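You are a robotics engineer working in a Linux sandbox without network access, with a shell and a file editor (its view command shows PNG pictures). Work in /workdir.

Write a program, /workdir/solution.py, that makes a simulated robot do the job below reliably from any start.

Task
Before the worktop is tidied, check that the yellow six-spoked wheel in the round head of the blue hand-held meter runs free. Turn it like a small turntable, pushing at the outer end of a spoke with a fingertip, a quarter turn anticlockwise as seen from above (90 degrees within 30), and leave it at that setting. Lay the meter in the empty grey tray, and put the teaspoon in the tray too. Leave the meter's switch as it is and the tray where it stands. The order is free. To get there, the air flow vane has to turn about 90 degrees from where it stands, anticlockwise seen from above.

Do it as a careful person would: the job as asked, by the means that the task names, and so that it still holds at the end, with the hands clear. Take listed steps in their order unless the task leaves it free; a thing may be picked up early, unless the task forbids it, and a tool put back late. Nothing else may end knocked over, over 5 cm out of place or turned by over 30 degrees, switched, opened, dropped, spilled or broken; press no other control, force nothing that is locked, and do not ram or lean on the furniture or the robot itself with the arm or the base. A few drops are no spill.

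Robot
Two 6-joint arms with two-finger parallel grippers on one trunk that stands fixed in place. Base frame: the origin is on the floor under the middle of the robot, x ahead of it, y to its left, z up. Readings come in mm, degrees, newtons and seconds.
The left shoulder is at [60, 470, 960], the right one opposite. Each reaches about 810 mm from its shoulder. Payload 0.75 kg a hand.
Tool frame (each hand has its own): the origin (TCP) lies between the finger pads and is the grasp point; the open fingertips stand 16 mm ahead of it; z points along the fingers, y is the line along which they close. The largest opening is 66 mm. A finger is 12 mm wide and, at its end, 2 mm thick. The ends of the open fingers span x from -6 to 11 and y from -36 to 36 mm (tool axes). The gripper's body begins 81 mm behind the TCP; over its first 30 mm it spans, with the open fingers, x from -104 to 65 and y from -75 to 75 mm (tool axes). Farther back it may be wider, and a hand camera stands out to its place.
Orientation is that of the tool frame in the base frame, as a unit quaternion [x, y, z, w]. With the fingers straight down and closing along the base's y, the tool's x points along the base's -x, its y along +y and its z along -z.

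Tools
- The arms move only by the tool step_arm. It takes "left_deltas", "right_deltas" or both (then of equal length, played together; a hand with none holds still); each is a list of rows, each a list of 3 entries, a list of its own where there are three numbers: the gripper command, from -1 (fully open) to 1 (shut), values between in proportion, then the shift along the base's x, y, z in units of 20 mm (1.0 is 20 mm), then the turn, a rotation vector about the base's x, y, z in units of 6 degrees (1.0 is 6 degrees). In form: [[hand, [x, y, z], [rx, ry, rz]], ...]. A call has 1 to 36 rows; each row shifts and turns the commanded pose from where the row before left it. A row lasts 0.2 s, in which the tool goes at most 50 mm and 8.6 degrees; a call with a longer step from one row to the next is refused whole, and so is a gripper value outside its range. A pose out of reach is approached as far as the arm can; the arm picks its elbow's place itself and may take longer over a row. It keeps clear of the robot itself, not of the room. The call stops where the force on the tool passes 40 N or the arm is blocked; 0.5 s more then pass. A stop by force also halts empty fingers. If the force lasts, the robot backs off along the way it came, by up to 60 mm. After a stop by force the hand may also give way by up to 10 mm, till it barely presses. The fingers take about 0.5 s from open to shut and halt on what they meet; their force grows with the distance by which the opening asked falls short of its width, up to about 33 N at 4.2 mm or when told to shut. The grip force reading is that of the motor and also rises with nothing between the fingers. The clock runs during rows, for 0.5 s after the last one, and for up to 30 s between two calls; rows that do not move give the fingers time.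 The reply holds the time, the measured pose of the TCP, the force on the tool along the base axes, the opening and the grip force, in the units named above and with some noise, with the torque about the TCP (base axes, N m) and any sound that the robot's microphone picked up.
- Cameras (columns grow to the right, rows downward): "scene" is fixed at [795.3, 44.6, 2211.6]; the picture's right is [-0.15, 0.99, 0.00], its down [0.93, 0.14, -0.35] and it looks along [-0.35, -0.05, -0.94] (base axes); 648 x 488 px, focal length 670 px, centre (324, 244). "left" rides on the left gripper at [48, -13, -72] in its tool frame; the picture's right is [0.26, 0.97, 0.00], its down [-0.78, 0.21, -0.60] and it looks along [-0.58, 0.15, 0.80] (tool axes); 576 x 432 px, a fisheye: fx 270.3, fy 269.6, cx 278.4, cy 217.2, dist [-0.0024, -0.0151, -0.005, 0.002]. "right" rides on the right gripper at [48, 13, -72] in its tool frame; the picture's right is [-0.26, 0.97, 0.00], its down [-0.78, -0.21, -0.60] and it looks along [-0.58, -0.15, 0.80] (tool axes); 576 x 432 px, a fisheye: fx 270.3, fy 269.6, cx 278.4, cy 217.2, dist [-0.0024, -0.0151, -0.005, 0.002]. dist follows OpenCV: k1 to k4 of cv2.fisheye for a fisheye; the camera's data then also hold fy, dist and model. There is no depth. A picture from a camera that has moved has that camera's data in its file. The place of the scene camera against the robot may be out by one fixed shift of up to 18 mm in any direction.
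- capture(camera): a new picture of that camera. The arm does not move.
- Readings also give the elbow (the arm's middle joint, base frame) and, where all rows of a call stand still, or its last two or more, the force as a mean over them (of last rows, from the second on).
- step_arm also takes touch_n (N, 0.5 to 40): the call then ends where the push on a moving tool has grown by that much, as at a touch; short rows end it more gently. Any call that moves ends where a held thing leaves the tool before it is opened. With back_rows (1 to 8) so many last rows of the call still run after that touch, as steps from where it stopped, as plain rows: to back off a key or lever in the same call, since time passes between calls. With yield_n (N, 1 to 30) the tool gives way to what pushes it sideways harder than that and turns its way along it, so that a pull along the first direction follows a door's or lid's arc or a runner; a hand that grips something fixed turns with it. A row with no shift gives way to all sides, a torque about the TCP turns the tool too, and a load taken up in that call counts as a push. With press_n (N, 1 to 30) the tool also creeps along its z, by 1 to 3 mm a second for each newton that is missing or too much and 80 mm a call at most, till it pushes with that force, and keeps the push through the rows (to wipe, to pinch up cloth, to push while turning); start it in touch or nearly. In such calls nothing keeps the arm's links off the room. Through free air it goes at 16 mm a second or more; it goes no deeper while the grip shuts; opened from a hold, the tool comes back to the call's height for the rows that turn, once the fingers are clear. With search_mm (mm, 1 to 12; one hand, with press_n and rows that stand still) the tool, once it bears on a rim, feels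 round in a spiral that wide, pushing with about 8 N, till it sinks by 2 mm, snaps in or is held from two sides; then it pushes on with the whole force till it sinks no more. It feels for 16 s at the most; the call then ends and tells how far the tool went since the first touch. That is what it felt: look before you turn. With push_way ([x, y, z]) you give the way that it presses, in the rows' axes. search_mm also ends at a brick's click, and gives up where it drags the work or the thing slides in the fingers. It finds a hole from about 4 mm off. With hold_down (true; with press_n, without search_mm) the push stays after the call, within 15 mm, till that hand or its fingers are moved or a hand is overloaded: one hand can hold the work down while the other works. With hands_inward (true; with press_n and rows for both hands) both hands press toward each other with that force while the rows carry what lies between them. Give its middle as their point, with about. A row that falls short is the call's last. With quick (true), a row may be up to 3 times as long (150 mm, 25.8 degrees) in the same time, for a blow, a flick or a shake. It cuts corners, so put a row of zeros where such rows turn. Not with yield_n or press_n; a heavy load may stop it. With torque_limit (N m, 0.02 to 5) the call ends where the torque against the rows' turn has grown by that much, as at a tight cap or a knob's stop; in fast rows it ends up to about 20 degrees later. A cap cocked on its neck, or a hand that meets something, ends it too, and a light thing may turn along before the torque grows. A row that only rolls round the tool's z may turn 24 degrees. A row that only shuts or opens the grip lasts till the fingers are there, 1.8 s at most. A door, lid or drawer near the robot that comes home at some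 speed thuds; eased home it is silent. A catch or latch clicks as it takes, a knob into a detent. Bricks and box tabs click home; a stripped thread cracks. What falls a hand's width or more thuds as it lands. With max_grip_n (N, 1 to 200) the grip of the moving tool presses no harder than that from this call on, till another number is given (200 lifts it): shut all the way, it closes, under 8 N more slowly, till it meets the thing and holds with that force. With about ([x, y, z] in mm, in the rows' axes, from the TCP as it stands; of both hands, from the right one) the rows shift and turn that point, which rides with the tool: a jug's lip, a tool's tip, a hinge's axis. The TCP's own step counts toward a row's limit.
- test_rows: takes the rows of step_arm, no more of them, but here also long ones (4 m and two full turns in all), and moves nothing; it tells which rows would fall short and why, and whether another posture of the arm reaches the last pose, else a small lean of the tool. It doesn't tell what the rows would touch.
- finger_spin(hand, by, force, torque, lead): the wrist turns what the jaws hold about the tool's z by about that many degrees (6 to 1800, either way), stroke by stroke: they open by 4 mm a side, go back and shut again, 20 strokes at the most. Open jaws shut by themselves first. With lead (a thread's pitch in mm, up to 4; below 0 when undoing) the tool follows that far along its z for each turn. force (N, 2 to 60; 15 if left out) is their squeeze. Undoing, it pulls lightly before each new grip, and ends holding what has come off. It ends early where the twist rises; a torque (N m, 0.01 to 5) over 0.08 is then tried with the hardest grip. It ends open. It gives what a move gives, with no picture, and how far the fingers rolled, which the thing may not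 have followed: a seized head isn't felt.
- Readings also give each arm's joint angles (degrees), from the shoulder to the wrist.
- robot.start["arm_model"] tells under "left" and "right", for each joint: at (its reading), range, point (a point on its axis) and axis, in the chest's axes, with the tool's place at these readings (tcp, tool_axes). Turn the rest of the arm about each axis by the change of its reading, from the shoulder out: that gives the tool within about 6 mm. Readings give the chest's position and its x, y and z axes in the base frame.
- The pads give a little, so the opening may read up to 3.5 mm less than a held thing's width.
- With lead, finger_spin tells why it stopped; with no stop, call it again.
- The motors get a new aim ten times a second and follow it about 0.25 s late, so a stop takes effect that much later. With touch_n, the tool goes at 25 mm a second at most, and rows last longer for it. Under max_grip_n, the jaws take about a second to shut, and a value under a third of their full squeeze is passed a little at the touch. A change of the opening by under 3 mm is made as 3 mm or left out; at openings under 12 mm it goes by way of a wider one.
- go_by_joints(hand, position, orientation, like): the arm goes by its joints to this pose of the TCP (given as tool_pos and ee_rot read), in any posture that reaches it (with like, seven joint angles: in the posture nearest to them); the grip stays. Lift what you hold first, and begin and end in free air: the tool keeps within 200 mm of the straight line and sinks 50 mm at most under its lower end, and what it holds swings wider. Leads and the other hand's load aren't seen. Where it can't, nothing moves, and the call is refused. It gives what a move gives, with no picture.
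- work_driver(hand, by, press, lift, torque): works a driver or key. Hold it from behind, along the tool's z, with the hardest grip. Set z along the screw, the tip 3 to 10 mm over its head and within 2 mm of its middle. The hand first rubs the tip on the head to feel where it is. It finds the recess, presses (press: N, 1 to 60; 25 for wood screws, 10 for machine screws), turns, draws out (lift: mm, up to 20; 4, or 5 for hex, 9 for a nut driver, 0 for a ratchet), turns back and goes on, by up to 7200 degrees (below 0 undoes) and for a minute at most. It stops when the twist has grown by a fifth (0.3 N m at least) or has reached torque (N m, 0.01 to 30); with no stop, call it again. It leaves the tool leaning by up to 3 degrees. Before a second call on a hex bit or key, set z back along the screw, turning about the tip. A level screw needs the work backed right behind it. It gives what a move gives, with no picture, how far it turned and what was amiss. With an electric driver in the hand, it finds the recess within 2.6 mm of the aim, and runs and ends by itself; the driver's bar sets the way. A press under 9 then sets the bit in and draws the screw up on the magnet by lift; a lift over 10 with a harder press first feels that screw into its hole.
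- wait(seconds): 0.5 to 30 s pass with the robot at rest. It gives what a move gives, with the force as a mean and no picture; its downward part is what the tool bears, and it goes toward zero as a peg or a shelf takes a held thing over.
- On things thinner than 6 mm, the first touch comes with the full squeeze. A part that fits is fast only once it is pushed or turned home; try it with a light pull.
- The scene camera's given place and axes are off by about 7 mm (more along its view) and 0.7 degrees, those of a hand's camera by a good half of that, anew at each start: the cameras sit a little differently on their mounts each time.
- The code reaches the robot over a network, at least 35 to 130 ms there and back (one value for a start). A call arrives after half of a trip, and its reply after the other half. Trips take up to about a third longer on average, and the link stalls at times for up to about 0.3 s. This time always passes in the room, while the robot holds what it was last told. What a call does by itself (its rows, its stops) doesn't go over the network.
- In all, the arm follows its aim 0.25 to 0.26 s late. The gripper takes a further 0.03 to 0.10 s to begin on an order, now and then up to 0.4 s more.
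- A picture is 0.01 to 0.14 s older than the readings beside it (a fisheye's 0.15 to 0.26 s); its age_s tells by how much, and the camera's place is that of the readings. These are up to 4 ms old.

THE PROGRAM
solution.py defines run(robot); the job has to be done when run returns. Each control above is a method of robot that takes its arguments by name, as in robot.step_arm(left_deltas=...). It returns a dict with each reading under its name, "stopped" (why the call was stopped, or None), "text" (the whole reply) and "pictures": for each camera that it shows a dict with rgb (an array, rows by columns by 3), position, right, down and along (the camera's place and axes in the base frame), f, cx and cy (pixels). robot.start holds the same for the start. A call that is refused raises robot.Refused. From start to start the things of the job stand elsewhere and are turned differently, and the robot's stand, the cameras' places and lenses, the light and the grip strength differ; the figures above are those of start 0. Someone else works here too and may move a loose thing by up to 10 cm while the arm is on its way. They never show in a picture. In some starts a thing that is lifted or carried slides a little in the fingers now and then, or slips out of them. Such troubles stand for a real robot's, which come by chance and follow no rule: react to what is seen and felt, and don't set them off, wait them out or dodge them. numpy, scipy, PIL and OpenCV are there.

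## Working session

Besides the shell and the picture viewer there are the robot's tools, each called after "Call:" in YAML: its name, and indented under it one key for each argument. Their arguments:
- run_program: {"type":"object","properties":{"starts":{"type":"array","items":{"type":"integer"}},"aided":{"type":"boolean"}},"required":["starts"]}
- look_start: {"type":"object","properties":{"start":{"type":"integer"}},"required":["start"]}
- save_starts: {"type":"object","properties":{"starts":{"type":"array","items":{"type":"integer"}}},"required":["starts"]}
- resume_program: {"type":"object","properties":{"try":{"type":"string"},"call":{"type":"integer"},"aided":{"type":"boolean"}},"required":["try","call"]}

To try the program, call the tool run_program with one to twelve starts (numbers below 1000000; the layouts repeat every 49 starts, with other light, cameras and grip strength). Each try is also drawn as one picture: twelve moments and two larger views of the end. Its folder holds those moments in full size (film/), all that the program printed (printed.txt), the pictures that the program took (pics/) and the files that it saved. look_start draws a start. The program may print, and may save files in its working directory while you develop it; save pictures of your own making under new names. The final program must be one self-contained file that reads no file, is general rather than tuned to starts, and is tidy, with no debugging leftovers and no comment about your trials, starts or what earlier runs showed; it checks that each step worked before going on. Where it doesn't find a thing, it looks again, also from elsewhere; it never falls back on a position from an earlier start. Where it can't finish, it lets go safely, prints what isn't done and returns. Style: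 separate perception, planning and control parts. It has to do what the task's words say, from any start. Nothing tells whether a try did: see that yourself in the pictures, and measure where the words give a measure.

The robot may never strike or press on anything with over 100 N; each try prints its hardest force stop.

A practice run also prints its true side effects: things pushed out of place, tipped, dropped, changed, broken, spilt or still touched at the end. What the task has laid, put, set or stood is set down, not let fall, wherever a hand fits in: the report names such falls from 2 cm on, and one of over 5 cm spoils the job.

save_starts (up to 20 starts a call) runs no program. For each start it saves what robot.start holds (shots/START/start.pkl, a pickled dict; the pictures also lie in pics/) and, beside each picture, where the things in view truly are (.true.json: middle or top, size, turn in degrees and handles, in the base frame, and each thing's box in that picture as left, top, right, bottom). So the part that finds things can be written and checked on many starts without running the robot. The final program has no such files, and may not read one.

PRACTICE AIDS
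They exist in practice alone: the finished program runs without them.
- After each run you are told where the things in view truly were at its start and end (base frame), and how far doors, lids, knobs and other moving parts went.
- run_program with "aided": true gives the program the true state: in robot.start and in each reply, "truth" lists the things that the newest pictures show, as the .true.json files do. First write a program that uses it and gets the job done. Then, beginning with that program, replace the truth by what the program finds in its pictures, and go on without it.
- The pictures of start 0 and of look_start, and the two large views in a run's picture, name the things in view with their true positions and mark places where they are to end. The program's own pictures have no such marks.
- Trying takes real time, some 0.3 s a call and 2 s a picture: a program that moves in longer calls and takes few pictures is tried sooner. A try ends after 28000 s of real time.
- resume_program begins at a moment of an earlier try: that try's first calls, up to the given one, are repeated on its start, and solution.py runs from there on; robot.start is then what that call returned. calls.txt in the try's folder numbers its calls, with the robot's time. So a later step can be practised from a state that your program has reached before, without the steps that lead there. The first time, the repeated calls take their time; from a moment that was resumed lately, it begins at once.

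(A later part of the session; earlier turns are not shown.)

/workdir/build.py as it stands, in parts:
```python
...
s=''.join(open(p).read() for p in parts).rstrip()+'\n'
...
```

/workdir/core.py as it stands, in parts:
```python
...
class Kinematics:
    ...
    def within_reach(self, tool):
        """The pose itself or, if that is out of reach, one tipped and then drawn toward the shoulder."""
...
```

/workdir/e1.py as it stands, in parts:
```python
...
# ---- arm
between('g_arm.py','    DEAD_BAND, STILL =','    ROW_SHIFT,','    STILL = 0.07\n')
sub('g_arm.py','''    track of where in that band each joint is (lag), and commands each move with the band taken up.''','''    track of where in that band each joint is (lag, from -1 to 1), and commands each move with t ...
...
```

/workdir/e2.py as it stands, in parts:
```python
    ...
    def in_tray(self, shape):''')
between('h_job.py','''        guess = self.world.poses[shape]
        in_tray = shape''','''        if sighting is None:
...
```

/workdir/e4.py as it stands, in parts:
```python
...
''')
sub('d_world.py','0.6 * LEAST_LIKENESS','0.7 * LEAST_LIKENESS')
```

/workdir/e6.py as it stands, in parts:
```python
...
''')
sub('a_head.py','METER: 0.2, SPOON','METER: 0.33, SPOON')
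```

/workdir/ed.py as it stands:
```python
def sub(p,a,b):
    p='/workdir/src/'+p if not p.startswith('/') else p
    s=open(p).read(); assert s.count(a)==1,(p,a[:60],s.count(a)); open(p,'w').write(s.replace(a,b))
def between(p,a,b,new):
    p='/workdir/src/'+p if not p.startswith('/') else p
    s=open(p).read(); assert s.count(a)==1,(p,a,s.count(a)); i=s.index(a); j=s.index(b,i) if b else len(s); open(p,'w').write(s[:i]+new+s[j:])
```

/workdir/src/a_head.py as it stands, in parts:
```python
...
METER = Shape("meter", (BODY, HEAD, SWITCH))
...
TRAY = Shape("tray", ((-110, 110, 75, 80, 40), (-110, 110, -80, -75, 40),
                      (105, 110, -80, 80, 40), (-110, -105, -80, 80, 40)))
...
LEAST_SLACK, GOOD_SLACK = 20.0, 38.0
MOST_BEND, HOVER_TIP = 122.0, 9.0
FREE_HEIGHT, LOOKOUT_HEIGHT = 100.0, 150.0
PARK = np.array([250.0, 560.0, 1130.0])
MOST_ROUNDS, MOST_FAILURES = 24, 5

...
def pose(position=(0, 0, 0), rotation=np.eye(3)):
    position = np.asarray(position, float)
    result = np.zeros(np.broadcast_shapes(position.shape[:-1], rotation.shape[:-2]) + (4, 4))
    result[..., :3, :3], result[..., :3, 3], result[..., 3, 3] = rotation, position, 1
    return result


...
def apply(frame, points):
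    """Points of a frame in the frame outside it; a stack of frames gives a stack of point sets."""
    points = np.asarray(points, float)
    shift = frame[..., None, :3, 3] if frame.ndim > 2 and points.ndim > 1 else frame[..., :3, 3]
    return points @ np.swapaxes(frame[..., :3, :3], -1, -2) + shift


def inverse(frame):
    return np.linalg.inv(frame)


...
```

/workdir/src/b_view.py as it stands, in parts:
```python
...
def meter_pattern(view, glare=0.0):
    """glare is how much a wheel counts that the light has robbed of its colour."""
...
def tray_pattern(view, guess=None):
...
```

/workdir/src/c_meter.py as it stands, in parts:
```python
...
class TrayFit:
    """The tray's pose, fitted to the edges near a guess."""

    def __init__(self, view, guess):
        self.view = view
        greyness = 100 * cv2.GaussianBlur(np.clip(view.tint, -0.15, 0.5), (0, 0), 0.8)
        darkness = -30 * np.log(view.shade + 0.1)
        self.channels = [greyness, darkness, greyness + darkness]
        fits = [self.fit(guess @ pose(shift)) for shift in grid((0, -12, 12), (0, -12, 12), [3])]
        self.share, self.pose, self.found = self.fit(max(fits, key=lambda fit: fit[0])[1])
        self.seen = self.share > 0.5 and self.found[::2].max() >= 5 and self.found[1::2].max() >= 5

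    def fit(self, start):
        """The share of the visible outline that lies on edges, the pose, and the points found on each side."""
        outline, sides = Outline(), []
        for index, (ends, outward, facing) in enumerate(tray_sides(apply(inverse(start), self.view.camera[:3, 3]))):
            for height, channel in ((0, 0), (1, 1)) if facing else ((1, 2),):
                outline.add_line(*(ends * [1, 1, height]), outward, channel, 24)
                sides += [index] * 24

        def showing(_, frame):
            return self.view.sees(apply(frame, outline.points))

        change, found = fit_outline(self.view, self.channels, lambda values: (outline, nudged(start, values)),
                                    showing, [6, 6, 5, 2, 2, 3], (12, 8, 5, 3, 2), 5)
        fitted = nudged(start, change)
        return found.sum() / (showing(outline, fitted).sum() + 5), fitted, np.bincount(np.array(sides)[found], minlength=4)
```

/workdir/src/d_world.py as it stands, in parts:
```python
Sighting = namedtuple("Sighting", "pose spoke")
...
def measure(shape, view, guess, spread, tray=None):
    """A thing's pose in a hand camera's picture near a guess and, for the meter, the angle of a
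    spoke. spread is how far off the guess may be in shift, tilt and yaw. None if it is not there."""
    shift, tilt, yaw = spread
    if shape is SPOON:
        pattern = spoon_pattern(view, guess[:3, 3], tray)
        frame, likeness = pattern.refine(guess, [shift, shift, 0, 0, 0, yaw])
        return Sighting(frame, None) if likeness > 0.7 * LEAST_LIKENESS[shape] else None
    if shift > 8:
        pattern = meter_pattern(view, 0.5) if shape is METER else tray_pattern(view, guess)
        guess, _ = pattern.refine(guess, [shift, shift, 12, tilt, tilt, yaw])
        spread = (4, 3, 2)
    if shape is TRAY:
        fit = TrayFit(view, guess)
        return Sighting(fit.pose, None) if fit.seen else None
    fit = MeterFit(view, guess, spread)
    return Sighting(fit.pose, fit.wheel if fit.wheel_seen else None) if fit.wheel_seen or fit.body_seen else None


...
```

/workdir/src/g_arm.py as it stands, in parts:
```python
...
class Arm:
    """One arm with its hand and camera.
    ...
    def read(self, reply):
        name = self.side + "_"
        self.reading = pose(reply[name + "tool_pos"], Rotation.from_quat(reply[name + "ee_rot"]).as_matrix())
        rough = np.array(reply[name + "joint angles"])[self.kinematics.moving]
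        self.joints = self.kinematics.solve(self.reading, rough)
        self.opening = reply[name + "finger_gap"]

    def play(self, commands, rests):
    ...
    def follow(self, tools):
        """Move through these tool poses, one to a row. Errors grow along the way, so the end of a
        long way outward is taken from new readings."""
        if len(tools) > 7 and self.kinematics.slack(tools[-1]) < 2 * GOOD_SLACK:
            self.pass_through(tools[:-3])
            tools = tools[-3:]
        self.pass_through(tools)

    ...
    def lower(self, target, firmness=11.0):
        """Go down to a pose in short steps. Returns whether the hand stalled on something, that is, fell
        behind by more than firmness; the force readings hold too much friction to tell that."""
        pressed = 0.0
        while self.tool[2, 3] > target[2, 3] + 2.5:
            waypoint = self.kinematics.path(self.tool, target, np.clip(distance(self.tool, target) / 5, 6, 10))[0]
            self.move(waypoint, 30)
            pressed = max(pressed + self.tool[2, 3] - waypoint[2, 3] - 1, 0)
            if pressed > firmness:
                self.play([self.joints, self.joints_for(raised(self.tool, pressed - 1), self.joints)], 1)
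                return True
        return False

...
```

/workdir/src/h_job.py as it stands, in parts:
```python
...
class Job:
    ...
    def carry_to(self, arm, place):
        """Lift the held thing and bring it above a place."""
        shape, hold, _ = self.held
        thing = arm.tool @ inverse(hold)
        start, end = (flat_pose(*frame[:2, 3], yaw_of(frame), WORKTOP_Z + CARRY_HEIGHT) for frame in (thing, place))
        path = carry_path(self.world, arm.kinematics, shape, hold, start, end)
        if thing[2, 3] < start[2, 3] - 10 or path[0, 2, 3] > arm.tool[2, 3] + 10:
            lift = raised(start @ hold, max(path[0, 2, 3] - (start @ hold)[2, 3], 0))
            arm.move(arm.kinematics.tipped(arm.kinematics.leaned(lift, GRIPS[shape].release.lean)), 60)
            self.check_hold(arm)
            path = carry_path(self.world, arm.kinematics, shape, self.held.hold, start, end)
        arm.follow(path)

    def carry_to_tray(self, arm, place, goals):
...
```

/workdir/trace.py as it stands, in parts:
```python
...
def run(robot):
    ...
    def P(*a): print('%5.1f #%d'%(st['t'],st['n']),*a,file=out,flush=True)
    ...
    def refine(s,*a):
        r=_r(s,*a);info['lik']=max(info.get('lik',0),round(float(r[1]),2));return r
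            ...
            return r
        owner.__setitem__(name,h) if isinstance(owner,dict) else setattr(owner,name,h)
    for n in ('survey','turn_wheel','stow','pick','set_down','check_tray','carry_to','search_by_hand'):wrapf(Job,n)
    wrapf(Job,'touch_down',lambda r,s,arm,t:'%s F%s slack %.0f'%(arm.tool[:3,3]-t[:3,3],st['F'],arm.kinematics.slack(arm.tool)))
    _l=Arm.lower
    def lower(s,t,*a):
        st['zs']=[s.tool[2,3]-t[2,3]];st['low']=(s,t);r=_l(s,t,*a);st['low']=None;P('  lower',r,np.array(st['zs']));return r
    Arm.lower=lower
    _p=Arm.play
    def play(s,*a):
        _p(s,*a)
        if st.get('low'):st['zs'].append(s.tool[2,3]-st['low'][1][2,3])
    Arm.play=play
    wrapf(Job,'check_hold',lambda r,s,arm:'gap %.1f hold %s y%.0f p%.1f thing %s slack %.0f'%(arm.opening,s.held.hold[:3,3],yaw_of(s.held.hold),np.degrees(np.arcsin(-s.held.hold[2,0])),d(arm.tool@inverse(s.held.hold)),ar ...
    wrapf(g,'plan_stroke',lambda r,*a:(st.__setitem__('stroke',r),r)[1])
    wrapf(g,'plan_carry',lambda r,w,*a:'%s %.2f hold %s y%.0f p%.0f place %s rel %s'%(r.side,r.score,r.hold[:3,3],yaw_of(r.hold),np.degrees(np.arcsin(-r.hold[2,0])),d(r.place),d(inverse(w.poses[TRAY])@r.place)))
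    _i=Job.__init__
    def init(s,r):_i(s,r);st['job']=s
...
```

View /workdir/view/m.png

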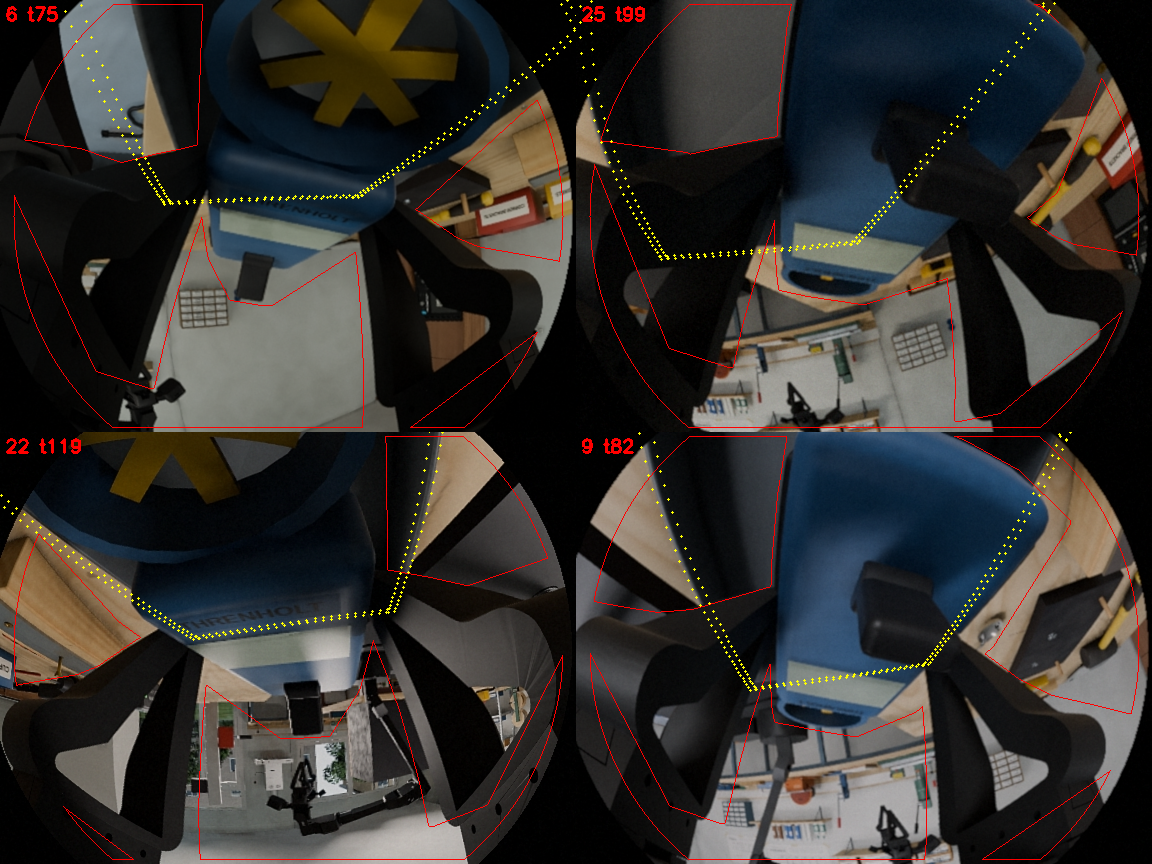

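```bash
cd /workdir && cp -r src old/src_ctx5 && cat > e7.py <<'E'
from ed import *
sub('c_meter.py','''    """The tray's pose, fitted to the edges near a guess."""
''','''    """The tray's pose, fitted to the edges near a guess. Where neither end shows, the guess stands
    for its place lengthwise."""
''')
sub('c_meter.py','''        self.seen = self.share > 0.5 and self.found[::2].max() >= 5 and self.found[1::2].max() >= 5
''','''        ends, sides = self.found[::2], self.found[1::2]
        self.seen = self.share > 0.5 and ends.max() >= 5 and sides.max() >= 5
        self.sides_seen = self.share > 0.6 and sides.sum() >= 10
        if ends.max() < 5:
            self.pose = self.pose @ pose(apply(inverse(self.pose), guess[:3, 3]) * [1, 0, 0])
''')
between('d_world.py','''    if shift > 8:''','''    fit = MeterFit''','''    rough = shift > 8
    if rough:
        pattern = meter_pattern(view, 0.5) if shape is METER else tray_pattern(view, guess)
        guess, _ = pattern.refine(guess, [shift, shift, 12, tilt, tilt, yaw])
        spread = (4, 3, 2)
    if shape is TRAY:
        fit = TrayFit(view, guess)
        return Sighting(fit.pose, None) if fit.seen or (fit.sides_seen and not rough) else None
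''')
sub('g_arm.py','''        self.opening = reply[name + "finger_gap"]
''','''        self.opening, self.force = reply[name + "finger_gap"], reply[name + "contact_force"]
''')
sub('g_arm.py','''that is, fell
        behind by more than firmness; the force readings hold too much friction to tell that."""''','''that is, fell
        behind by more than firmness; the force readings hold too much friction to tell a light touch."""''')
sub('g_arm.py','''            if pressed > firmness:
''','''            if pressed > firmness or (pressed > 2 and self.force[2] > FIRM_TOUCH):
''')
sub('a_head.py','''MOST_BEND, HOVER_TIP = 122.0, 9.0
''','''MOST_BEND, HOVER_TIP = 122.0, 9.0
FIRM_TOUCH = 20.0
''')
sub('a_head.py','MOST_ROUNDS, MOST_FAILURES = 24, 5','MOST_ROUNDS, MOST_FAILURES = 30, 7')
sub('h_job.py','''        arm.follow(path)
''','''        for piece in np.array_split(path, 1 + len(path) // 8):  # The arm sags as it reaches out.
            arm.follow(piece)
''')
# trace: miss at the end of each piece
sub('/workdir/trace.py',"    _p=Arm.play\n","""    _pt=Arm.pass_through
    def pt(s,tools):
        _pt(s,tools)
        if st['job'].held and len(tools)>2:P('  miss',len(tools),(s.tool-s.kinematics.within_reach(tools[-1]))[:3,3])
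    Arm.pass_through=pt
    _p=Arm.play
""")
E
python e7.py && python build.py trace.py && python -c "import core"
```

```text
(no output)
```

Call:
run_program:
  starts: [23,24,26,27,28,29,30,31,32,33]
  aided: true

```text
start 23: the program ran to its end; ended at 281 s after 187 calls; force stops 0; side effects: none; picture: runs/023_start23/film.png
truly, at the start (base frame, mm): air flow vane middle [383.0, 207.0, 925.0], turned to -0.0 degrees (shut 0.0, open 360.0); air flow meter middle [432.0, 243.0, 929.0], turned 126.0 degrees; door kit tray top [412.0, -156.0, 918.0], turned -6.0 degrees; teaspoon middle [505.0, -360.0, 922.0], turned 148.0 degrees; door kit tray middle [412.0, -156.0, 935.0], turned -6.0 degrees; air flow meter switch middle [481.0, 279.0, 956.0], turned to -0.0 degrees (shut 0.0, open 50.0); first panel cam middle [635.0, -270.0, 933.0], turned to 0.0 degrees (shut 0.0, open 180.0); second wood screw middle [650.0, 60.0, 973.0], slid to -0.0 (shut 0.0, open 20.0); first wood screw middle [650.0, 160.0, 973.0], slid to -0.0 (shut 0.0, open 20.0); oak knob middle [605.0, 260.0, 929.0], turned -90.0 degrees; fixing rail middle [650.0, 60.0, 938.0], turned -90.0 degrees; second panel cam middle [635.0, -390.0, 933.0], turned to 0.0 degrees (shut 0.0, open 180.0); first standing dowel middle [710.0, -210.0, 946.0], slid to 0.0 (shut 0.0, open 11.0); drawer side panel middle [670.0, -330.0, 924.0], turned -90.0 degrees
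truly, at the end (base frame, mm): air flow vane middle [349.0, -168.0, 929.0], turned to 89.1 degrees (shut 0.0, open 360.0); air flow meter middle [410.0, -174.0, 933.0], turned 85.0 degrees; door kit tray top [412.0, -156.0, 918.0], turned -6.0 degrees; teaspoon middle [419.0, -118.0, 926.0], turned -6.0 degrees; moisture meter switch middle [647.0, -625.0, 956.0], turned to -0.0 degrees (shut 0.0, open 50.0)
truly, parts that move: air flow vane turns from 0 (shut) to 360 (open) degrees: -0 at the start, -1.3 to 89.1 on the way, 89.1 at the end; air flow meter switch turns from 0 (shut) to 50 (open) degrees: -0 at the start, -0 to -0 on the way, -0 at the end; first panel cam turns from 0 (shut) to 180 (open) degrees: 0 at the start, 0 to 0 on the way, 0 at the end; second wood screw slides from 0 (shut) to 20 (open) mm: -0 at the start, -0 to -0 on the way, -0 at the end; first wood screw slides from 0 (shut) to 20 (open) mm: -0 at the start, -0 to -0 on the way, -0 at the end; second panel cam turns from 0 (shut) to 180 (open) degrees: 0 at the start, 0 to 0 on the way, 0 at the end; first standing dowel slides from 0 (shut) to 11 (open) mm: 0 at the start, 0 to 0 on the way, 0 at the end; moisture meter switch turns from 0 (shut) to 50 (open) degrees: -0 at the start, -0 to -0 on the way, -0 at the end
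t 281 calls 187 wheel 89.4

start 24: the program ran to its end; ended at 319 s after 221 calls; force stops 0; side effects: none; picture: runs/023_start24/film.png
truly, at the start (base frame, mm): air flow vane middle [482.0, 159.0, 925.0], turned to -0.0 degrees (shut 0.0, open 360.0); air flow meter middle [460.0, 216.0, 929.0], turned -159.0 degrees; door kit tray top [380.0, -27.0, 918.0], turned -4.0 degrees; teaspoon middle [373.0, -238.0, 922.0], turned -105.0 degrees; door kit tray middle [380.0, -27.0, 935.0], turned -4.0 degrees; air flow meter switch middle [439.0, 272.0, 956.0], turned to -0.0 degrees (shut 0.0, open 50.0); oak knob middle [555.0, 260.0, 929.0], turned -90.0 degrees; first wood screw middle [600.0, 160.0, 973.0], slid to -0.0 (shut 0.0, open 20.0); second wood screw middle [600.0, 60.0, 973.0], slid to -0.0 (shut 0.0, open 20.0); third wood screw middle [600.0, -40.0, 953.0], slid to 20.5 (shut 0.0, open 20.0); fixing rail middle [600.0, 60.0, 938.0], turned -90.0 degrees; driver battery release key middle [611.0, 364.0, 951.0], turned to -0.0 degrees (shut 0.0, open 14.0); first panel cam middle [585.0, -270.0, 933.0], turned to 0.0 degrees (shut 0.0, open 180.0); battery pack middle [608.0, 421.0, 951.0], turned -85.0 degrees; first standing dowel middle [660.0, -210.0, 946.0], slid to 0.0 (shut 0.0, open 11.0); cross screwdriver middle [700.0, 40.0, 929.0], turned -87.0 degrees
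truly, at the end (base frame, mm): air flow vane middle [444.0, -14.0, 929.0], turned to 90.6 degrees (shut 0.0, open 360.0); air flow meter middle [383.0, -10.0, 933.0], turned -94.0 degrees; door kit tray top [380.0, -27.0, 918.0], turned -4.0 degrees; teaspoon middle [375.0, -73.0, 926.0], turned 177.0 degrees; moisture meter switch middle [597.0, -625.0, 956.0], turned to -0.0 degrees (shut 0.0, open 50.0); battery pack middle [608.0, 421.0, 951.0], turned -85.0 degrees; second panel cam middle [585.0, -390.0, 933.0], turned to 0.0 degrees (shut 0.0, open 180.0); moisture meter middle [638.0, -631.0, 929.0], turned -98.0 degrees
truly, parts that move: air flow vane turns from 0 (shut) to 360 (open) degrees: -0 at the start, -0 to 117.1 on the way, 90.6 at the end; air flow meter switch turns from 0 (shut) to 50 (open) degrees: -0 at the start, -0 to -0 on the way, -0 at the end; first wood screw slides from 0 (shut) to 20 (open) mm: -0 at the start, -0 to -0 on the way, -0 at the end; second wood screw slides from 0 (shut) to 20 (open) mm: -0 at the start, -0 to -0 on the way, -0 at the end; third wood screw slides from 0 (shut) to 20 (open) mm: 20.5 at the start, 20.5 to 20.5 on the way, 20.5 at the end; driver battery release key turns from 0 (shut) to 14 (open) degrees: -0 at the start, -0 to -0 on the way, -0 at the end; first panel cam turns from 0 (shut) to 180 (open) degrees: 0 at the start, 0 to 0 on the way, 0 at the end; first standing dowel slides from 0 (shut) to 11 (open) mm: 0 at the start, 0 to 0 on the way, 0 at the end
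Trouble: the wheel did not follow the fingertip.
t 319 calls 221 wheel 90.8

start 26: the program ran to its end; ended at 256 s after 178 calls; force stops 0; side effects: none; picture: runs/023_start26/film.png
truly, at the start (base frame, mm): air flow vane middle [394.0, 157.0, 925.0], turned to -0.0 degrees (shut 0.0, open 360.0); air flow meter middle [390.0, 218.0, 929.0], turned -176.0 degrees; door kit tray top [434.0, -39.0, 918.0], turned 82.0 degrees; teaspoon middle [413.0, -217.0, 922.0], turned -172.0 degrees; air flow meter switch middle [386.0, 278.0, 956.0], turned to -0.0 degrees (shut 0.0, open 50.0); door kit tray middle [434.0, -39.0, 935.0], turned 82.0 degrees; third wood screw middle [600.0, -40.0, 953.0], slid to 20.5 (shut 0.0, open 20.0); first wood screw middle [600.0, 160.0, 973.0], slid to -0.0 (shut 0.0, open 20.0); oak knob middle [555.0, 260.0, 929.0], turned -90.0 degrees; second wood screw middle [600.0, 60.0, 973.0], slid to -0.0 (shut 0.0, open 20.0); fixing rail middle [600.0, 60.0, 938.0], turned -90.0 degrees; first panel cam middle [585.0, -270.0, 933.0], turned to 0.0 degrees (shut 0.0, open 180.0); first standing dowel middle [660.0, -210.0, 946.0], slid to 0.0 (shut 0.0, open 11.0); driver battery release key middle [611.0, 363.0, 951.0], turned to -0.0 degrees (shut 0.0, open 14.0)
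truly, at the end (base frame, mm): air flow vane middle [402.0, -97.0, 929.0], turned to 102.0 degrees (shut 0.0, open 360.0); air flow meter middle [410.0, -36.0, 933.0], turned 172.0 degrees; door kit tray top [435.0, -39.0, 918.0], turned 82.0 degrees; teaspoon middle [463.0, -45.0, 926.0], turned 81.0 degrees; moisture meter switch middle [597.0, -626.0, 956.0], turned to -0.0 degrees (shut 0.0, open 50.0); battery pack middle [608.0, 421.0, 951.0], turned -85.0 degrees; moisture meter middle [637.0, -631.0, 929.0], turned -98.0 degrees
truly, parts that move: air flow vane turns from 0 (shut) to 360 (open) degrees: -0 at the start, -0 to 102 on the way, 102 at the end; air flow meter switch turns from 0 (shut) to 50 (open) degrees: -0 at the start, -0 to -0 on the way, -0 at the end; third wood screw slides from 0 (shut) to 20 (open) mm: 20.5 at the start, 20.5 to 20.5 on the way, 20.5 at the end; first wood screw slides from 0 (shut) to 20 (open) mm: -0 at the start, -0 to -0 on the way, -0 at the end; second wood screw slides from 0 (shut) to 20 (open) mm: -0 at the start, -0 to -0 on the way, -0 at the end; first panel cam turns from 0 (shut) to 180 (open) degrees: 0 at the start, 0 to 0 on the way, 0 at the end; first standing dowel slides from 0 (shut) to 11 (open) mm: 0 at the start, 0 to 0 on the way, 0 at the end; driver battery release key turns from 0 (shut) to 14 (open) degrees: -0 at the start, -0 to -0 on the way, -0 at the end
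Trouble: stopped in row 7 (right hand): the held thing left the tool; the commanded pose is now the measured one.
t 256 calls 178 wheel 102.4

start 27: the program ran to its end; ended at 202 s after 140 calls; force stops 0; side effects: none; picture: runs/023_start27/film.png
truly, at the start (base frame, mm): air flow vane middle [398.0, 246.0, 925.0], turned to -0.0 degrees (shut 0.0, open 360.0); air flow meter middle [458.0, 232.0, 929.0], turned 77.0 degrees; door kit tray top [459.0, -33.0, 918.0], turned 99.0 degrees; teaspoon middle [468.0, -322.0, 922.0], turned 31.0 degrees; door kit tray middle [459.0, -33.0, 935.0], turned 99.0 degrees; air flow meter switch middle [517.0, 219.0, 956.0], turned to -0.0 degrees (shut 0.0, open 50.0); first wood screw middle [650.0, 160.0, 973.0], slid to -0.0 (shut 0.0, open 20.0); second wood screw middle [650.0, 60.0, 973.0], slid to -0.0 (shut 0.0, open 20.0); oak knob middle [605.0, 260.0, 929.0], turned -90.0 degrees; fixing rail middle [650.0, 60.0, 938.0], turned -90.0 degrees; first panel cam middle [635.0, -270.0, 933.0], turned to 0.0 degrees (shut 0.0, open 180.0)
truly, at the end (base frame, mm): air flow vane middle [475.0, 24.0, 929.0], turned to 86.9 degrees (shut 0.0, open 360.0); air flow meter middle [484.0, -36.0, 933.0], turned 8.0 degrees; door kit tray top [459.0, -33.0, 918.0], turned 99.0 degrees; teaspoon middle [429.0, -37.0, 926.0], turned 99.0 degrees; moisture meter switch middle [647.0, -625.0, 956.0], turned to -0.0 degrees (shut 0.0, open 50.0)
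truly, parts that move: air flow vane turns from 0 (shut) to 360 (open) degrees: -0 at the start, -0 to 87.4 on the way, 86.9 at the end; air flow meter switch turns from 0 (shut) to 50 (open) degrees: -0 at the start, -0 to -0 on the way, -0 at the end; first wood screw slides from 0 (shut) to 20 (open) mm: -0 at the start, -0 to -0 on the way, -0 at the end; second wood screw slides from 0 (shut) to 20 (open) mm: -0 at the start, -0 to -0 on the way, -0 at the end; first panel cam turns from 0 (shut) to 180 (open) degrees: 0 at the start, 0 to 0 on the way, 0 at the end; moisture meter switch turns from 0 (shut) to 50 (open) degrees: -0 at the start, -0 to -0 on the way, -0 at the end; driver battery release key turns from 0 (shut) to 14 (open) degrees: -0 at the start, -0 to -0 on the way, -0 at the end; cordless driver trigger slides from 0 (shut) to 7 (open) mm: -0 at the start, -0 to -0 on the way, -0 at the end
t 202 calls 140 wheel 86.9

start 28: the program ran to its end; ended at 251 s after 177 calls; force stops 0; side effects: none; picture: runs/023_start28/film.png
truly, at the start (base frame, mm): air flow vane middle [397.0, 218.0, 925.0], turned to -0.0 degrees (shut 0.0, open 360.0); air flow meter middle [354.0, 261.0, 929.0], turned -135.0 degrees; door kit tray top [386.0, 35.0, 918.0], turned -94.0 degrees; teaspoon middle [478.0, -244.0, 922.0], turned -89.0 degrees; air flow meter switch middle [311.0, 304.0, 956.0], turned to -0.0 degrees (shut 0.0, open 50.0); door kit tray middle [386.0, 35.0, 935.0], turned -94.0 degrees; first wood screw middle [600.0, 210.0, 973.0], slid to -0.0 (shut 0.0, open 20.0); second wood screw middle [600.0, 110.0, 973.0], slid to -0.0 (shut 0.0, open 20.0); oak knob middle [555.0, 310.0, 929.0], turned -90.0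 degrees; fixing rail middle [600.0, 110.0, 938.0], turned -90.0 degrees; first panel cam middle [585.0, -220.0, 933.0], turned to 0.0 degrees (shut 0.0, open 180.0); cross screwdriver middle [700.0, 90.0, 929.0], turned -87.0 degrees; first standing dowel middle [660.0, -160.0, 946.0], slid to 0.0 (shut 0.0, open 11.0); drawer side panel middle [620.0, -280.0, 924.0], turned -90.0 degrees; second panel cam middle [585.0, -340.0, 933.0], turned to 0.0 degrees (shut 0.0, open 180.0); battery pack middle [608.0, 471.0, 951.0], turned -85.0 degrees
truly, at the end (base frame, mm): air flow vane middle [403.0, -25.0, 929.0], turned to 87.3 degrees (shut 0.0, open 360.0); air flow meter middle [408.0, 36.0, 933.0], turned 175.0 degrees; door kit tray top [386.0, 35.0, 918.0], turned -94.0 degrees; teaspoon middle [340.0, 40.0, 926.0], turned 85.0 degrees; moisture meter switch middle [597.0, -575.0, 956.0], turned to -0.0 degrees (shut 0.0, open 50.0); moisture meter middle [638.0, -581.0, 929.0], turned -98.0 degrees; second panel cam middle [585.0, -340.0, 933.0], turned to 0.0 degrees (shut 0.0, open 180.0)
truly, parts that move: air flow vane turns from 0 (shut) to 360 (open) degrees: -0 at the start, -0 to 115.2 on the way, 87.3 at the end; air flow meter switch turns from 0 (shut) to 50 (open) degrees: -0 at the start, -0 to -0 on the way, -0 at the end; first wood screw slides from 0 (shut) to 20 (open) mm: -0 at the start, -0 to -0 on the way, -0 at the end; second wood screw slides from 0 (shut) to 20 (open) mm: -0 at the start, -0 to -0 on the way, -0 at the end; first panel cam turns from 0 (shut) to 180 (open) degrees: 0 at the start, 0 to 0 on the way, 0 at the end; first standing dowel slides from 0 (shut) to 11 (open) mm: 0 at the start, 0 to 0 on the way,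 0 at the end; second panel cam turns from 0 (shut) to 180 (open) degrees: 0 at the start, 0 to 0 on the way, 0 at the end; moisture meter switch turns from 0 (shut) to 50 (open) degrees: -0 at the start, -0 to -0 on the way, -0 at the end
t 251 calls 177 wheel 87.3

start 29: the program ran to its end; ended at 356 s after 246 calls; force stops 0; side effects: none; picture: runs/023_start29/film.png
truly, at the start (base frame, mm): air flow vane middle [521.0, 220.0, 925.0], turned to -0.0 degrees (shut 0.0, open 360.0); air flow meter middle [492.0, 166.0, 929.0], turned -28.0 degrees; door kit tray top [485.0, -110.0, 918.0], turned 180.0 degrees; teaspoon middle [434.0, -304.0, 922.0], turned -65.0 degrees; door kit tray middle [485.0, -110.0, 935.0], turned 180.0 degrees; air flow meter switch middle [465.0, 112.0, 956.0], turned to -0.0 degrees (shut 0.0, open 50.0); screw carton middle [700.0, 650.0, 942.0], turned -82.0 degrees; cabinet leg middle [680.0, 530.0, 955.0], turned -90.0 degrees
truly, at the end (base frame, mm): air flow vane middle [558.0, -143.0, 929.0], turned to 85.2 degrees (shut 0.0, open 360.0); air flow meter middle [497.0, -141.0, 933.0], turned -92.0 degrees; door kit tray top [486.0, -111.0, 918.0], turned -180.0 degrees; teaspoon middle [486.0, -82.0, 926.0], turned 0.0 degrees
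truly, parts that move: air flow vane turns from 0 (shut) to 360 (open) degrees: -0 at the start, -0 to 85.7 on the way, 85.2 at the end; air flow meter switch turns from 0 (shut) to 50 (open) degrees: -0 at the start, -0 to -0 on the way, -0 at the end; first wood screw slides from 0 (shut) to 20 (open) mm: -0 at the start, -0 to -0 on the way, -0 at the end; second wood screw slides from 0 (shut) to 20 (open) mm: -0 at the start, -0 to -0 on the way, -0 at the end; third wood screw slides from 0 (shut) to 20 (open) mm: 20.5 at the start, 20.5 to 20.5 on the way, 20.5 at the end; driver chuck turns from 0 (shut) to 360 (open) degrees: -0 at the start, -0 to -0 on the way, -0 at the end; driver battery release key turns from 0 (shut) to 14 (open) degrees: -0 at the start, -0 to -0 on the way, -0 at the end; first panel cam turns from 0 (shut) to 180 (open) degrees: 0 at the start, 0 to 0 on the way, 0 at the end
Trouble: the meter cannot be laid down as it is held.
t 356 calls 246 wheel 84.6

start 30: the program ran to its end; ended at 349 s after 215 calls; force stops 0; side effects: none; picture: runs/023_start30/film.png
truly, at the start (base frame, mm): air flow vane middle [427.0, 144.0, 925.0], turned to -0.0 degrees (shut 0.0, open 360.0); air flow meter middle [451.0, 200.0, 929.0], turned 156.0 degrees; door kit tray top [413.0, -76.0, 918.0], turned 8.0 degrees; teaspoon middle [306.0, -261.0, 922.0], turned 103.0 degrees; door kit tray middle [413.0, -76.0, 935.0], turned 8.0 degrees; air flow meter switch middle [475.0, 255.0, 956.0], turned to -0.0 degrees (shut 0.0, open 50.0); second wood screw middle [600.0, 110.0, 973.0], slid to -0.0 (shut 0.0, open 20.0); first wood screw middle [600.0, 210.0, 973.0], slid to -0.0 (shut 0.0, open 20.0); fixing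 rail middle [600.0, 110.0, 938.0], turned -90.0 degrees; third wood screw middle [600.0, 10.0, 953.0], slid to 20.5 (shut 0.0, open 20.0); oak knob middle [555.0, 310.0, 929.0], turned -90.0 degrees; first standing dowel middle [660.0, -160.0, 946.0], slid to 0.0 (shut 0.0, open 11.0); drawer side panel middle [620.0, -280.0, 924.0], turned -90.0 degrees
truly, at the end (base frame, mm): air flow vane middle [469.0, -51.0, 929.0], turned to 87.1 degrees (shut 0.0, open 360.0); air flow meter middle [408.0, -59.0, 933.0], turned -82.0 degrees; door kit tray top [413.0, -76.0, 918.0], turned 8.0 degrees; teaspoon middle [419.0, -120.0, 926.0], turned 7.0 degrees; moisture meter switch middle [597.0, -576.0, 956.0], turned to -0.0 degrees (shut 0.0, open 50.0); battery pack middle [608.0, 471.0, 951.0], turned -85.0 degrees; moisture meter middle [637.0, -581.0, 929.0], turned -98.0 degrees; driver battery release key middle [611.0, 413.0, 951.0], turned to -0.0 degrees (shut 0.0, open 14.0)
truly, parts that move: air flow vane turns from 0 (shut) to 360 (open) degrees: -0 at the start, -0 to 87.1 on the way, 87.1 at the end; air flow meter switch turns from 0 (shut) to 50 (open) degrees: -0 at the start, -0 to -0 on the way, -0 at the end; second wood screw slides from 0 (shut) to 20 (open) mm: -0 at the start, -0 to -0 on the way, -0 at the end; first wood screw slides from 0 (shut) to 20 (open) mm: -0 at the start, -0 to -0 on the way, -0 at the end; third wood screw slides from 0 (shut) to 20 (open) mm: 20.5 at the start, 20.5 to 20.5 on the way, 20.5 at the end; first standing dowel slides from 0 (shut) to 11 (open) mm: 0 at the start, 0 to 0 on the way, 0 at the end; moisture meter switch turns from 0 (shut) to 50 (open) degrees: -0 at the start, -0 to -0 on the way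, -0 at the end; cordless driver trigger slides from 0 (shut) to 7 (open) mm: -0 at the start, -0 to -0 on the way, -0 at the end
Trouble: the fingers met something on their way round the meter.
t 349 calls 215 wheel 86.7

start 31: the program ran to its end; ended at 247 s after 174 calls; force stops 0; side effects: none; picture: runs/023_start31/film.png
truly, at the start (base frame, mm): air flow vane middle [505.0, 158.0, 925.0], turned to -0.0 degrees (shut 0.0, open 360.0); air flow meter middle [448.0, 136.0, 929.0], turned -68.0 degrees; door kit tray top [408.0, -75.0, 918.0], turned -19.0 degrees; teaspoon middle [358.0, -283.0, 922.0], turned -32.0 degrees; door kit tray middle [408.0, -75.0, 935.0], turned -19.0 degrees; air flow meter switch middle [392.0, 114.0, 956.0], turned to -0.0 degrees (shut 0.0, open 50.0); cabinet leg middle [630.0, 630.0, 955.0], turned -90.0 degrees; screw carton middle [650.0, 750.0, 942.0], turned -82.0 degrees; first panel cam middle [635.0, -220.0, 933.0], turned to 0.0 degrees (shut 0.0, open 180.0); third wood screw middle [650.0, 10.0, 953.0], slid to 20.5 (shut 0.0, open 20.0); battery pack middle [658.0, 471.0, 951.0], turned -85.0 degrees
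truly, at the end (base frame, mm): air flow vane middle [468.0, -81.0, 929.0], turned to 85.8 degrees (shut 0.0, open 360.0); air flow meter middle [410.0, -60.0, 933.0], turned -109.0 degrees; door kit tray top [408.0, -75.0, 918.0], turned -19.0 degrees; teaspoon middle [395.0, -122.0, 926.0], turned 161.0 degrees; moisture meter switch middle [647.0, -576.0, 956.0], turned to -0.0 degrees (shut 0.0, open 50.0)
truly, parts that move: air flow vane turns from 0 (shut) to 360 (open) degrees: -0 at the start, -6.2 to 85.8 on the way, 85.8 at the end; air flow meter switch turns from 0 (shut) to 50 (open) degrees: -0 at the start, -0 to -0 on the way, -0 at the end; first panel cam turns from 0 (shut) to 180 (open) degrees: 0 at the start, 0 to 0 on the way, 0 at the end; third wood screw slides from 0 (shut) to 20 (open) mm: 20.5 at the start, 20.5 to 20.5 on the way, 20.5 at the end; moisture meter switch turns from 0 (shut) to 50 (open) degrees: -0 at the start, -0 to -0 on the way, -0 at the end; first wood screw slides from 0 (shut) to 20 (open) mm: -0 at the start, -0 to -0 on the way, -0 at the end; second wood screw slides from 0 (shut) to 20 (open) mm: -0 at the start, -0 to -0 on the way, -0 at the end; first standing dowel slides from 0 (shut) to 11 (open) mm: 0 at the start, 0 to 0 on the way, 0 at the end
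t 246 calls 174 wheel 85.8

start 32: the program ran to its end; ended at 241 s after 162 calls; force stops 0; side effects: none; picture: runs/023_start32/film.png
truly, at the start (base frame, mm): air flow vane middle [296.0, 324.0, 925.0], turned to -0.0 degrees (shut 0.0, open 360.0); air flow meter middle [346.0, 289.0, 929.0], turned 55.0 degrees; door kit tray top [390.0, 79.0, 918.0], turned 15.0 degrees; teaspoon middle [384.0, -223.0, 922.0], turned -20.0 degrees; air flow meter switch middle [396.0, 255.0, 956.0], turned to -0.0 degrees (shut 0.0, open 50.0); oak knob middle [555.0, 360.0, 929.0], turned -90.0 degrees; driver battery release key middle [611.0, 464.0, 951.0], turned to -0.0 degrees (shut 0.0, open 14.0); battery pack middle [608.0, 521.0, 951.0], turned -85.0 degrees; first wood screw middle [600.0, 260.0, 973.0], slid to -0.0 (shut 0.0, open 20.0); cabinet leg middle [580.0, 680.0, 955.0], turned -90.0 degrees; cordless driver trigger middle [724.0, 499.0, 951.0], slid to -0.0 (shut 0.0, open 7.0); fixing rail middle [600.0, 160.0, 938.0], turned -90.0 degrees; moisture meter switch middle [597.0, -525.0, 956.0], turned to -0.0 degrees (shut 0.0, open 50.0); cordless driver middle [717.0, 522.0, 951.0], turned -85.0 degrees; door kit tray middle [390.0, 79.0, 935.0], turned 15.0 degrees; driver chuck middle [778.0, 427.0, 951.0], turned to -0.0 degrees (shut 0.0, open 360.0)
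truly, at the end (base frame, mm): air flow vane middle [331.0, 78.0, 929.0], turned to 85.6 degrees (shut 0.0, open 360.0); air flow meter middle [391.0, 93.0, 933.0], turned 104.0 degrees; door kit tray top [391.0, 77.0, 918.0], turned 14.0 degrees; teaspoon middle [387.0, 35.0, 926.0], turned 14.0 degrees; moisture meter switch middle [597.0, -525.0, 956.0], turned to -0.0 degrees (shut 0.0, open 50.0); battery pack middle [608.0, 521.0, 951.0], turned -85.0 degrees; driver battery release key middle [611.0, 464.0, 951.0], turned to -0.0 degrees (shut 0.0, open 14.0); oak knob middle [555.0, 360.0, 929.0], turned -90.0 degrees; moisture meter middle [638.0, -531.0, 929.0], turned -98.0 degrees
truly, parts that move: air flow vane turns from 0 (shut) to 360 (open) degrees: -0 at the start, -2.6 to 87 on the way, 85.6 at the end; air flow meter switch turns from 0 (shut) to 50 (open) degrees: -0 at the start, -0 to -0 on the way, -0 at the end; driver battery release key turns from 0 (shut) to 14 (open) degrees: -0 at the start, -0 to -0 on the way, -0 at the end; first wood screw slides from 0 (shut) to 20 (open) mm: -0 at the start, -0 to -0 on the way, -0 at the end; cordless driver trigger slides from 0 (shut) to 7 (open) mm: -0 at the start, -0 to -0 on the way, -0 at the end; moisture meter switch turns from 0 (shut) to 50 (open) degrees: -0 at the start, -0 to -0 on the way, -0 at the end; driver chuck turns from 0 (shut) to 360 (open) degrees: -0 at the start, -0 to -0 on the way, -0 at the end; second panel cam turns from 0 (shut) to 180 (open) degrees: 0 at the start, 0 to 0 on the way, 0 at the end
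Trouble: stopped in row 7 (left hand): the held thing left the tool; the commanded pose is now the measured one.
t 241 calls 162 wheel 84.7

start 33: the program ran to its end; ended at 208 s after 147 calls; force stops 0; side effects: none; picture: runs/023_start33/film.png
truly, at the start (base frame, mm): air flow vane middle [465.0, 307.0, 925.0], turned to -0.0 degrees (shut 0.0, open 360.0); air flow meter middle [495.0, 253.0, 929.0], turned 29.0 degrees; door kit tray top [433.0, 51.0, 918.0], turned 1.0 degrees; teaspoon middle [371.0, -286.0, 922.0], turned -128.0 degrees; door kit tray middle [433.0, 51.0, 935.0], turned 1.0 degrees; air flow meter switch middle [524.0, 201.0, 956.0], turned to -0.0 degrees (shut 0.0, open 50.0); first wood screw middle [650.0, 210.0, 973.0], slid to -0.0 (shut 0.0, open 20.0); oak knob middle [605.0, 310.0, 929.0], turned -90.0 degrees; second wood screw middle [650.0, 110.0, 973.0], slid to -0.0 (shut 0.0, open 20.0); third wood screw middle [650.0, 10.0, 953.0], slid to 20.5 (shut 0.0, open 20.0); fixing rail middle [650.0, 110.0, 938.0], turned -90.0 degrees
truly, at the end (base frame, mm): air flow vane middle [373.0, 77.0, 929.0], turned to 89.4 degrees (shut 0.0, open 360.0); air flow meter middle [435.0, 77.0, 933.0], turned 90.0 degrees; door kit tray top [433.0, 51.0, 918.0], turned 1.0 degrees; teaspoon middle [431.0, 16.0, 926.0], turned 1.0 degrees
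truly, parts that move: air flow vane turns from 0 (shut) to 360 (open) degrees: -0 at the start, -0.9 to 89.4 on the way, 89.4 at the end; air flow meter switch turns from 0 (shut) to 50 (open) degrees: -0 at the start, -0 to -0 on the way, -0 at the end; first wood screw slides from 0 (shut) to 20 (open) mm: -0 at the start, -0 to -0 on the way, -0 at the end; second wood screw slides from 0 (shut) to 20 (open) mm: -0 at the start, -0 to -0 on the way, -0 at the end; third wood screw slides from 0 (shut) to 20 (open) mm: 20.5 at the start, 20.5 to 20.5 on the way, 20.5 at the end; moisture meter switch turns from 0 (shut) to 50 (open) degrees: -0 at the start, -0 to -0 on the way, -0 at the end; driver battery release key turns from 0 (shut) to 14 (open) degrees: -0 at the start, -0 to -0 on the way, -0 at the end; cordless driver trigger slides from 0 (shut) to 7 (open) mm: -0 at the start, -0 to -0 on the way, -0 at the end
t 208 calls 147 wheel 87.1
```

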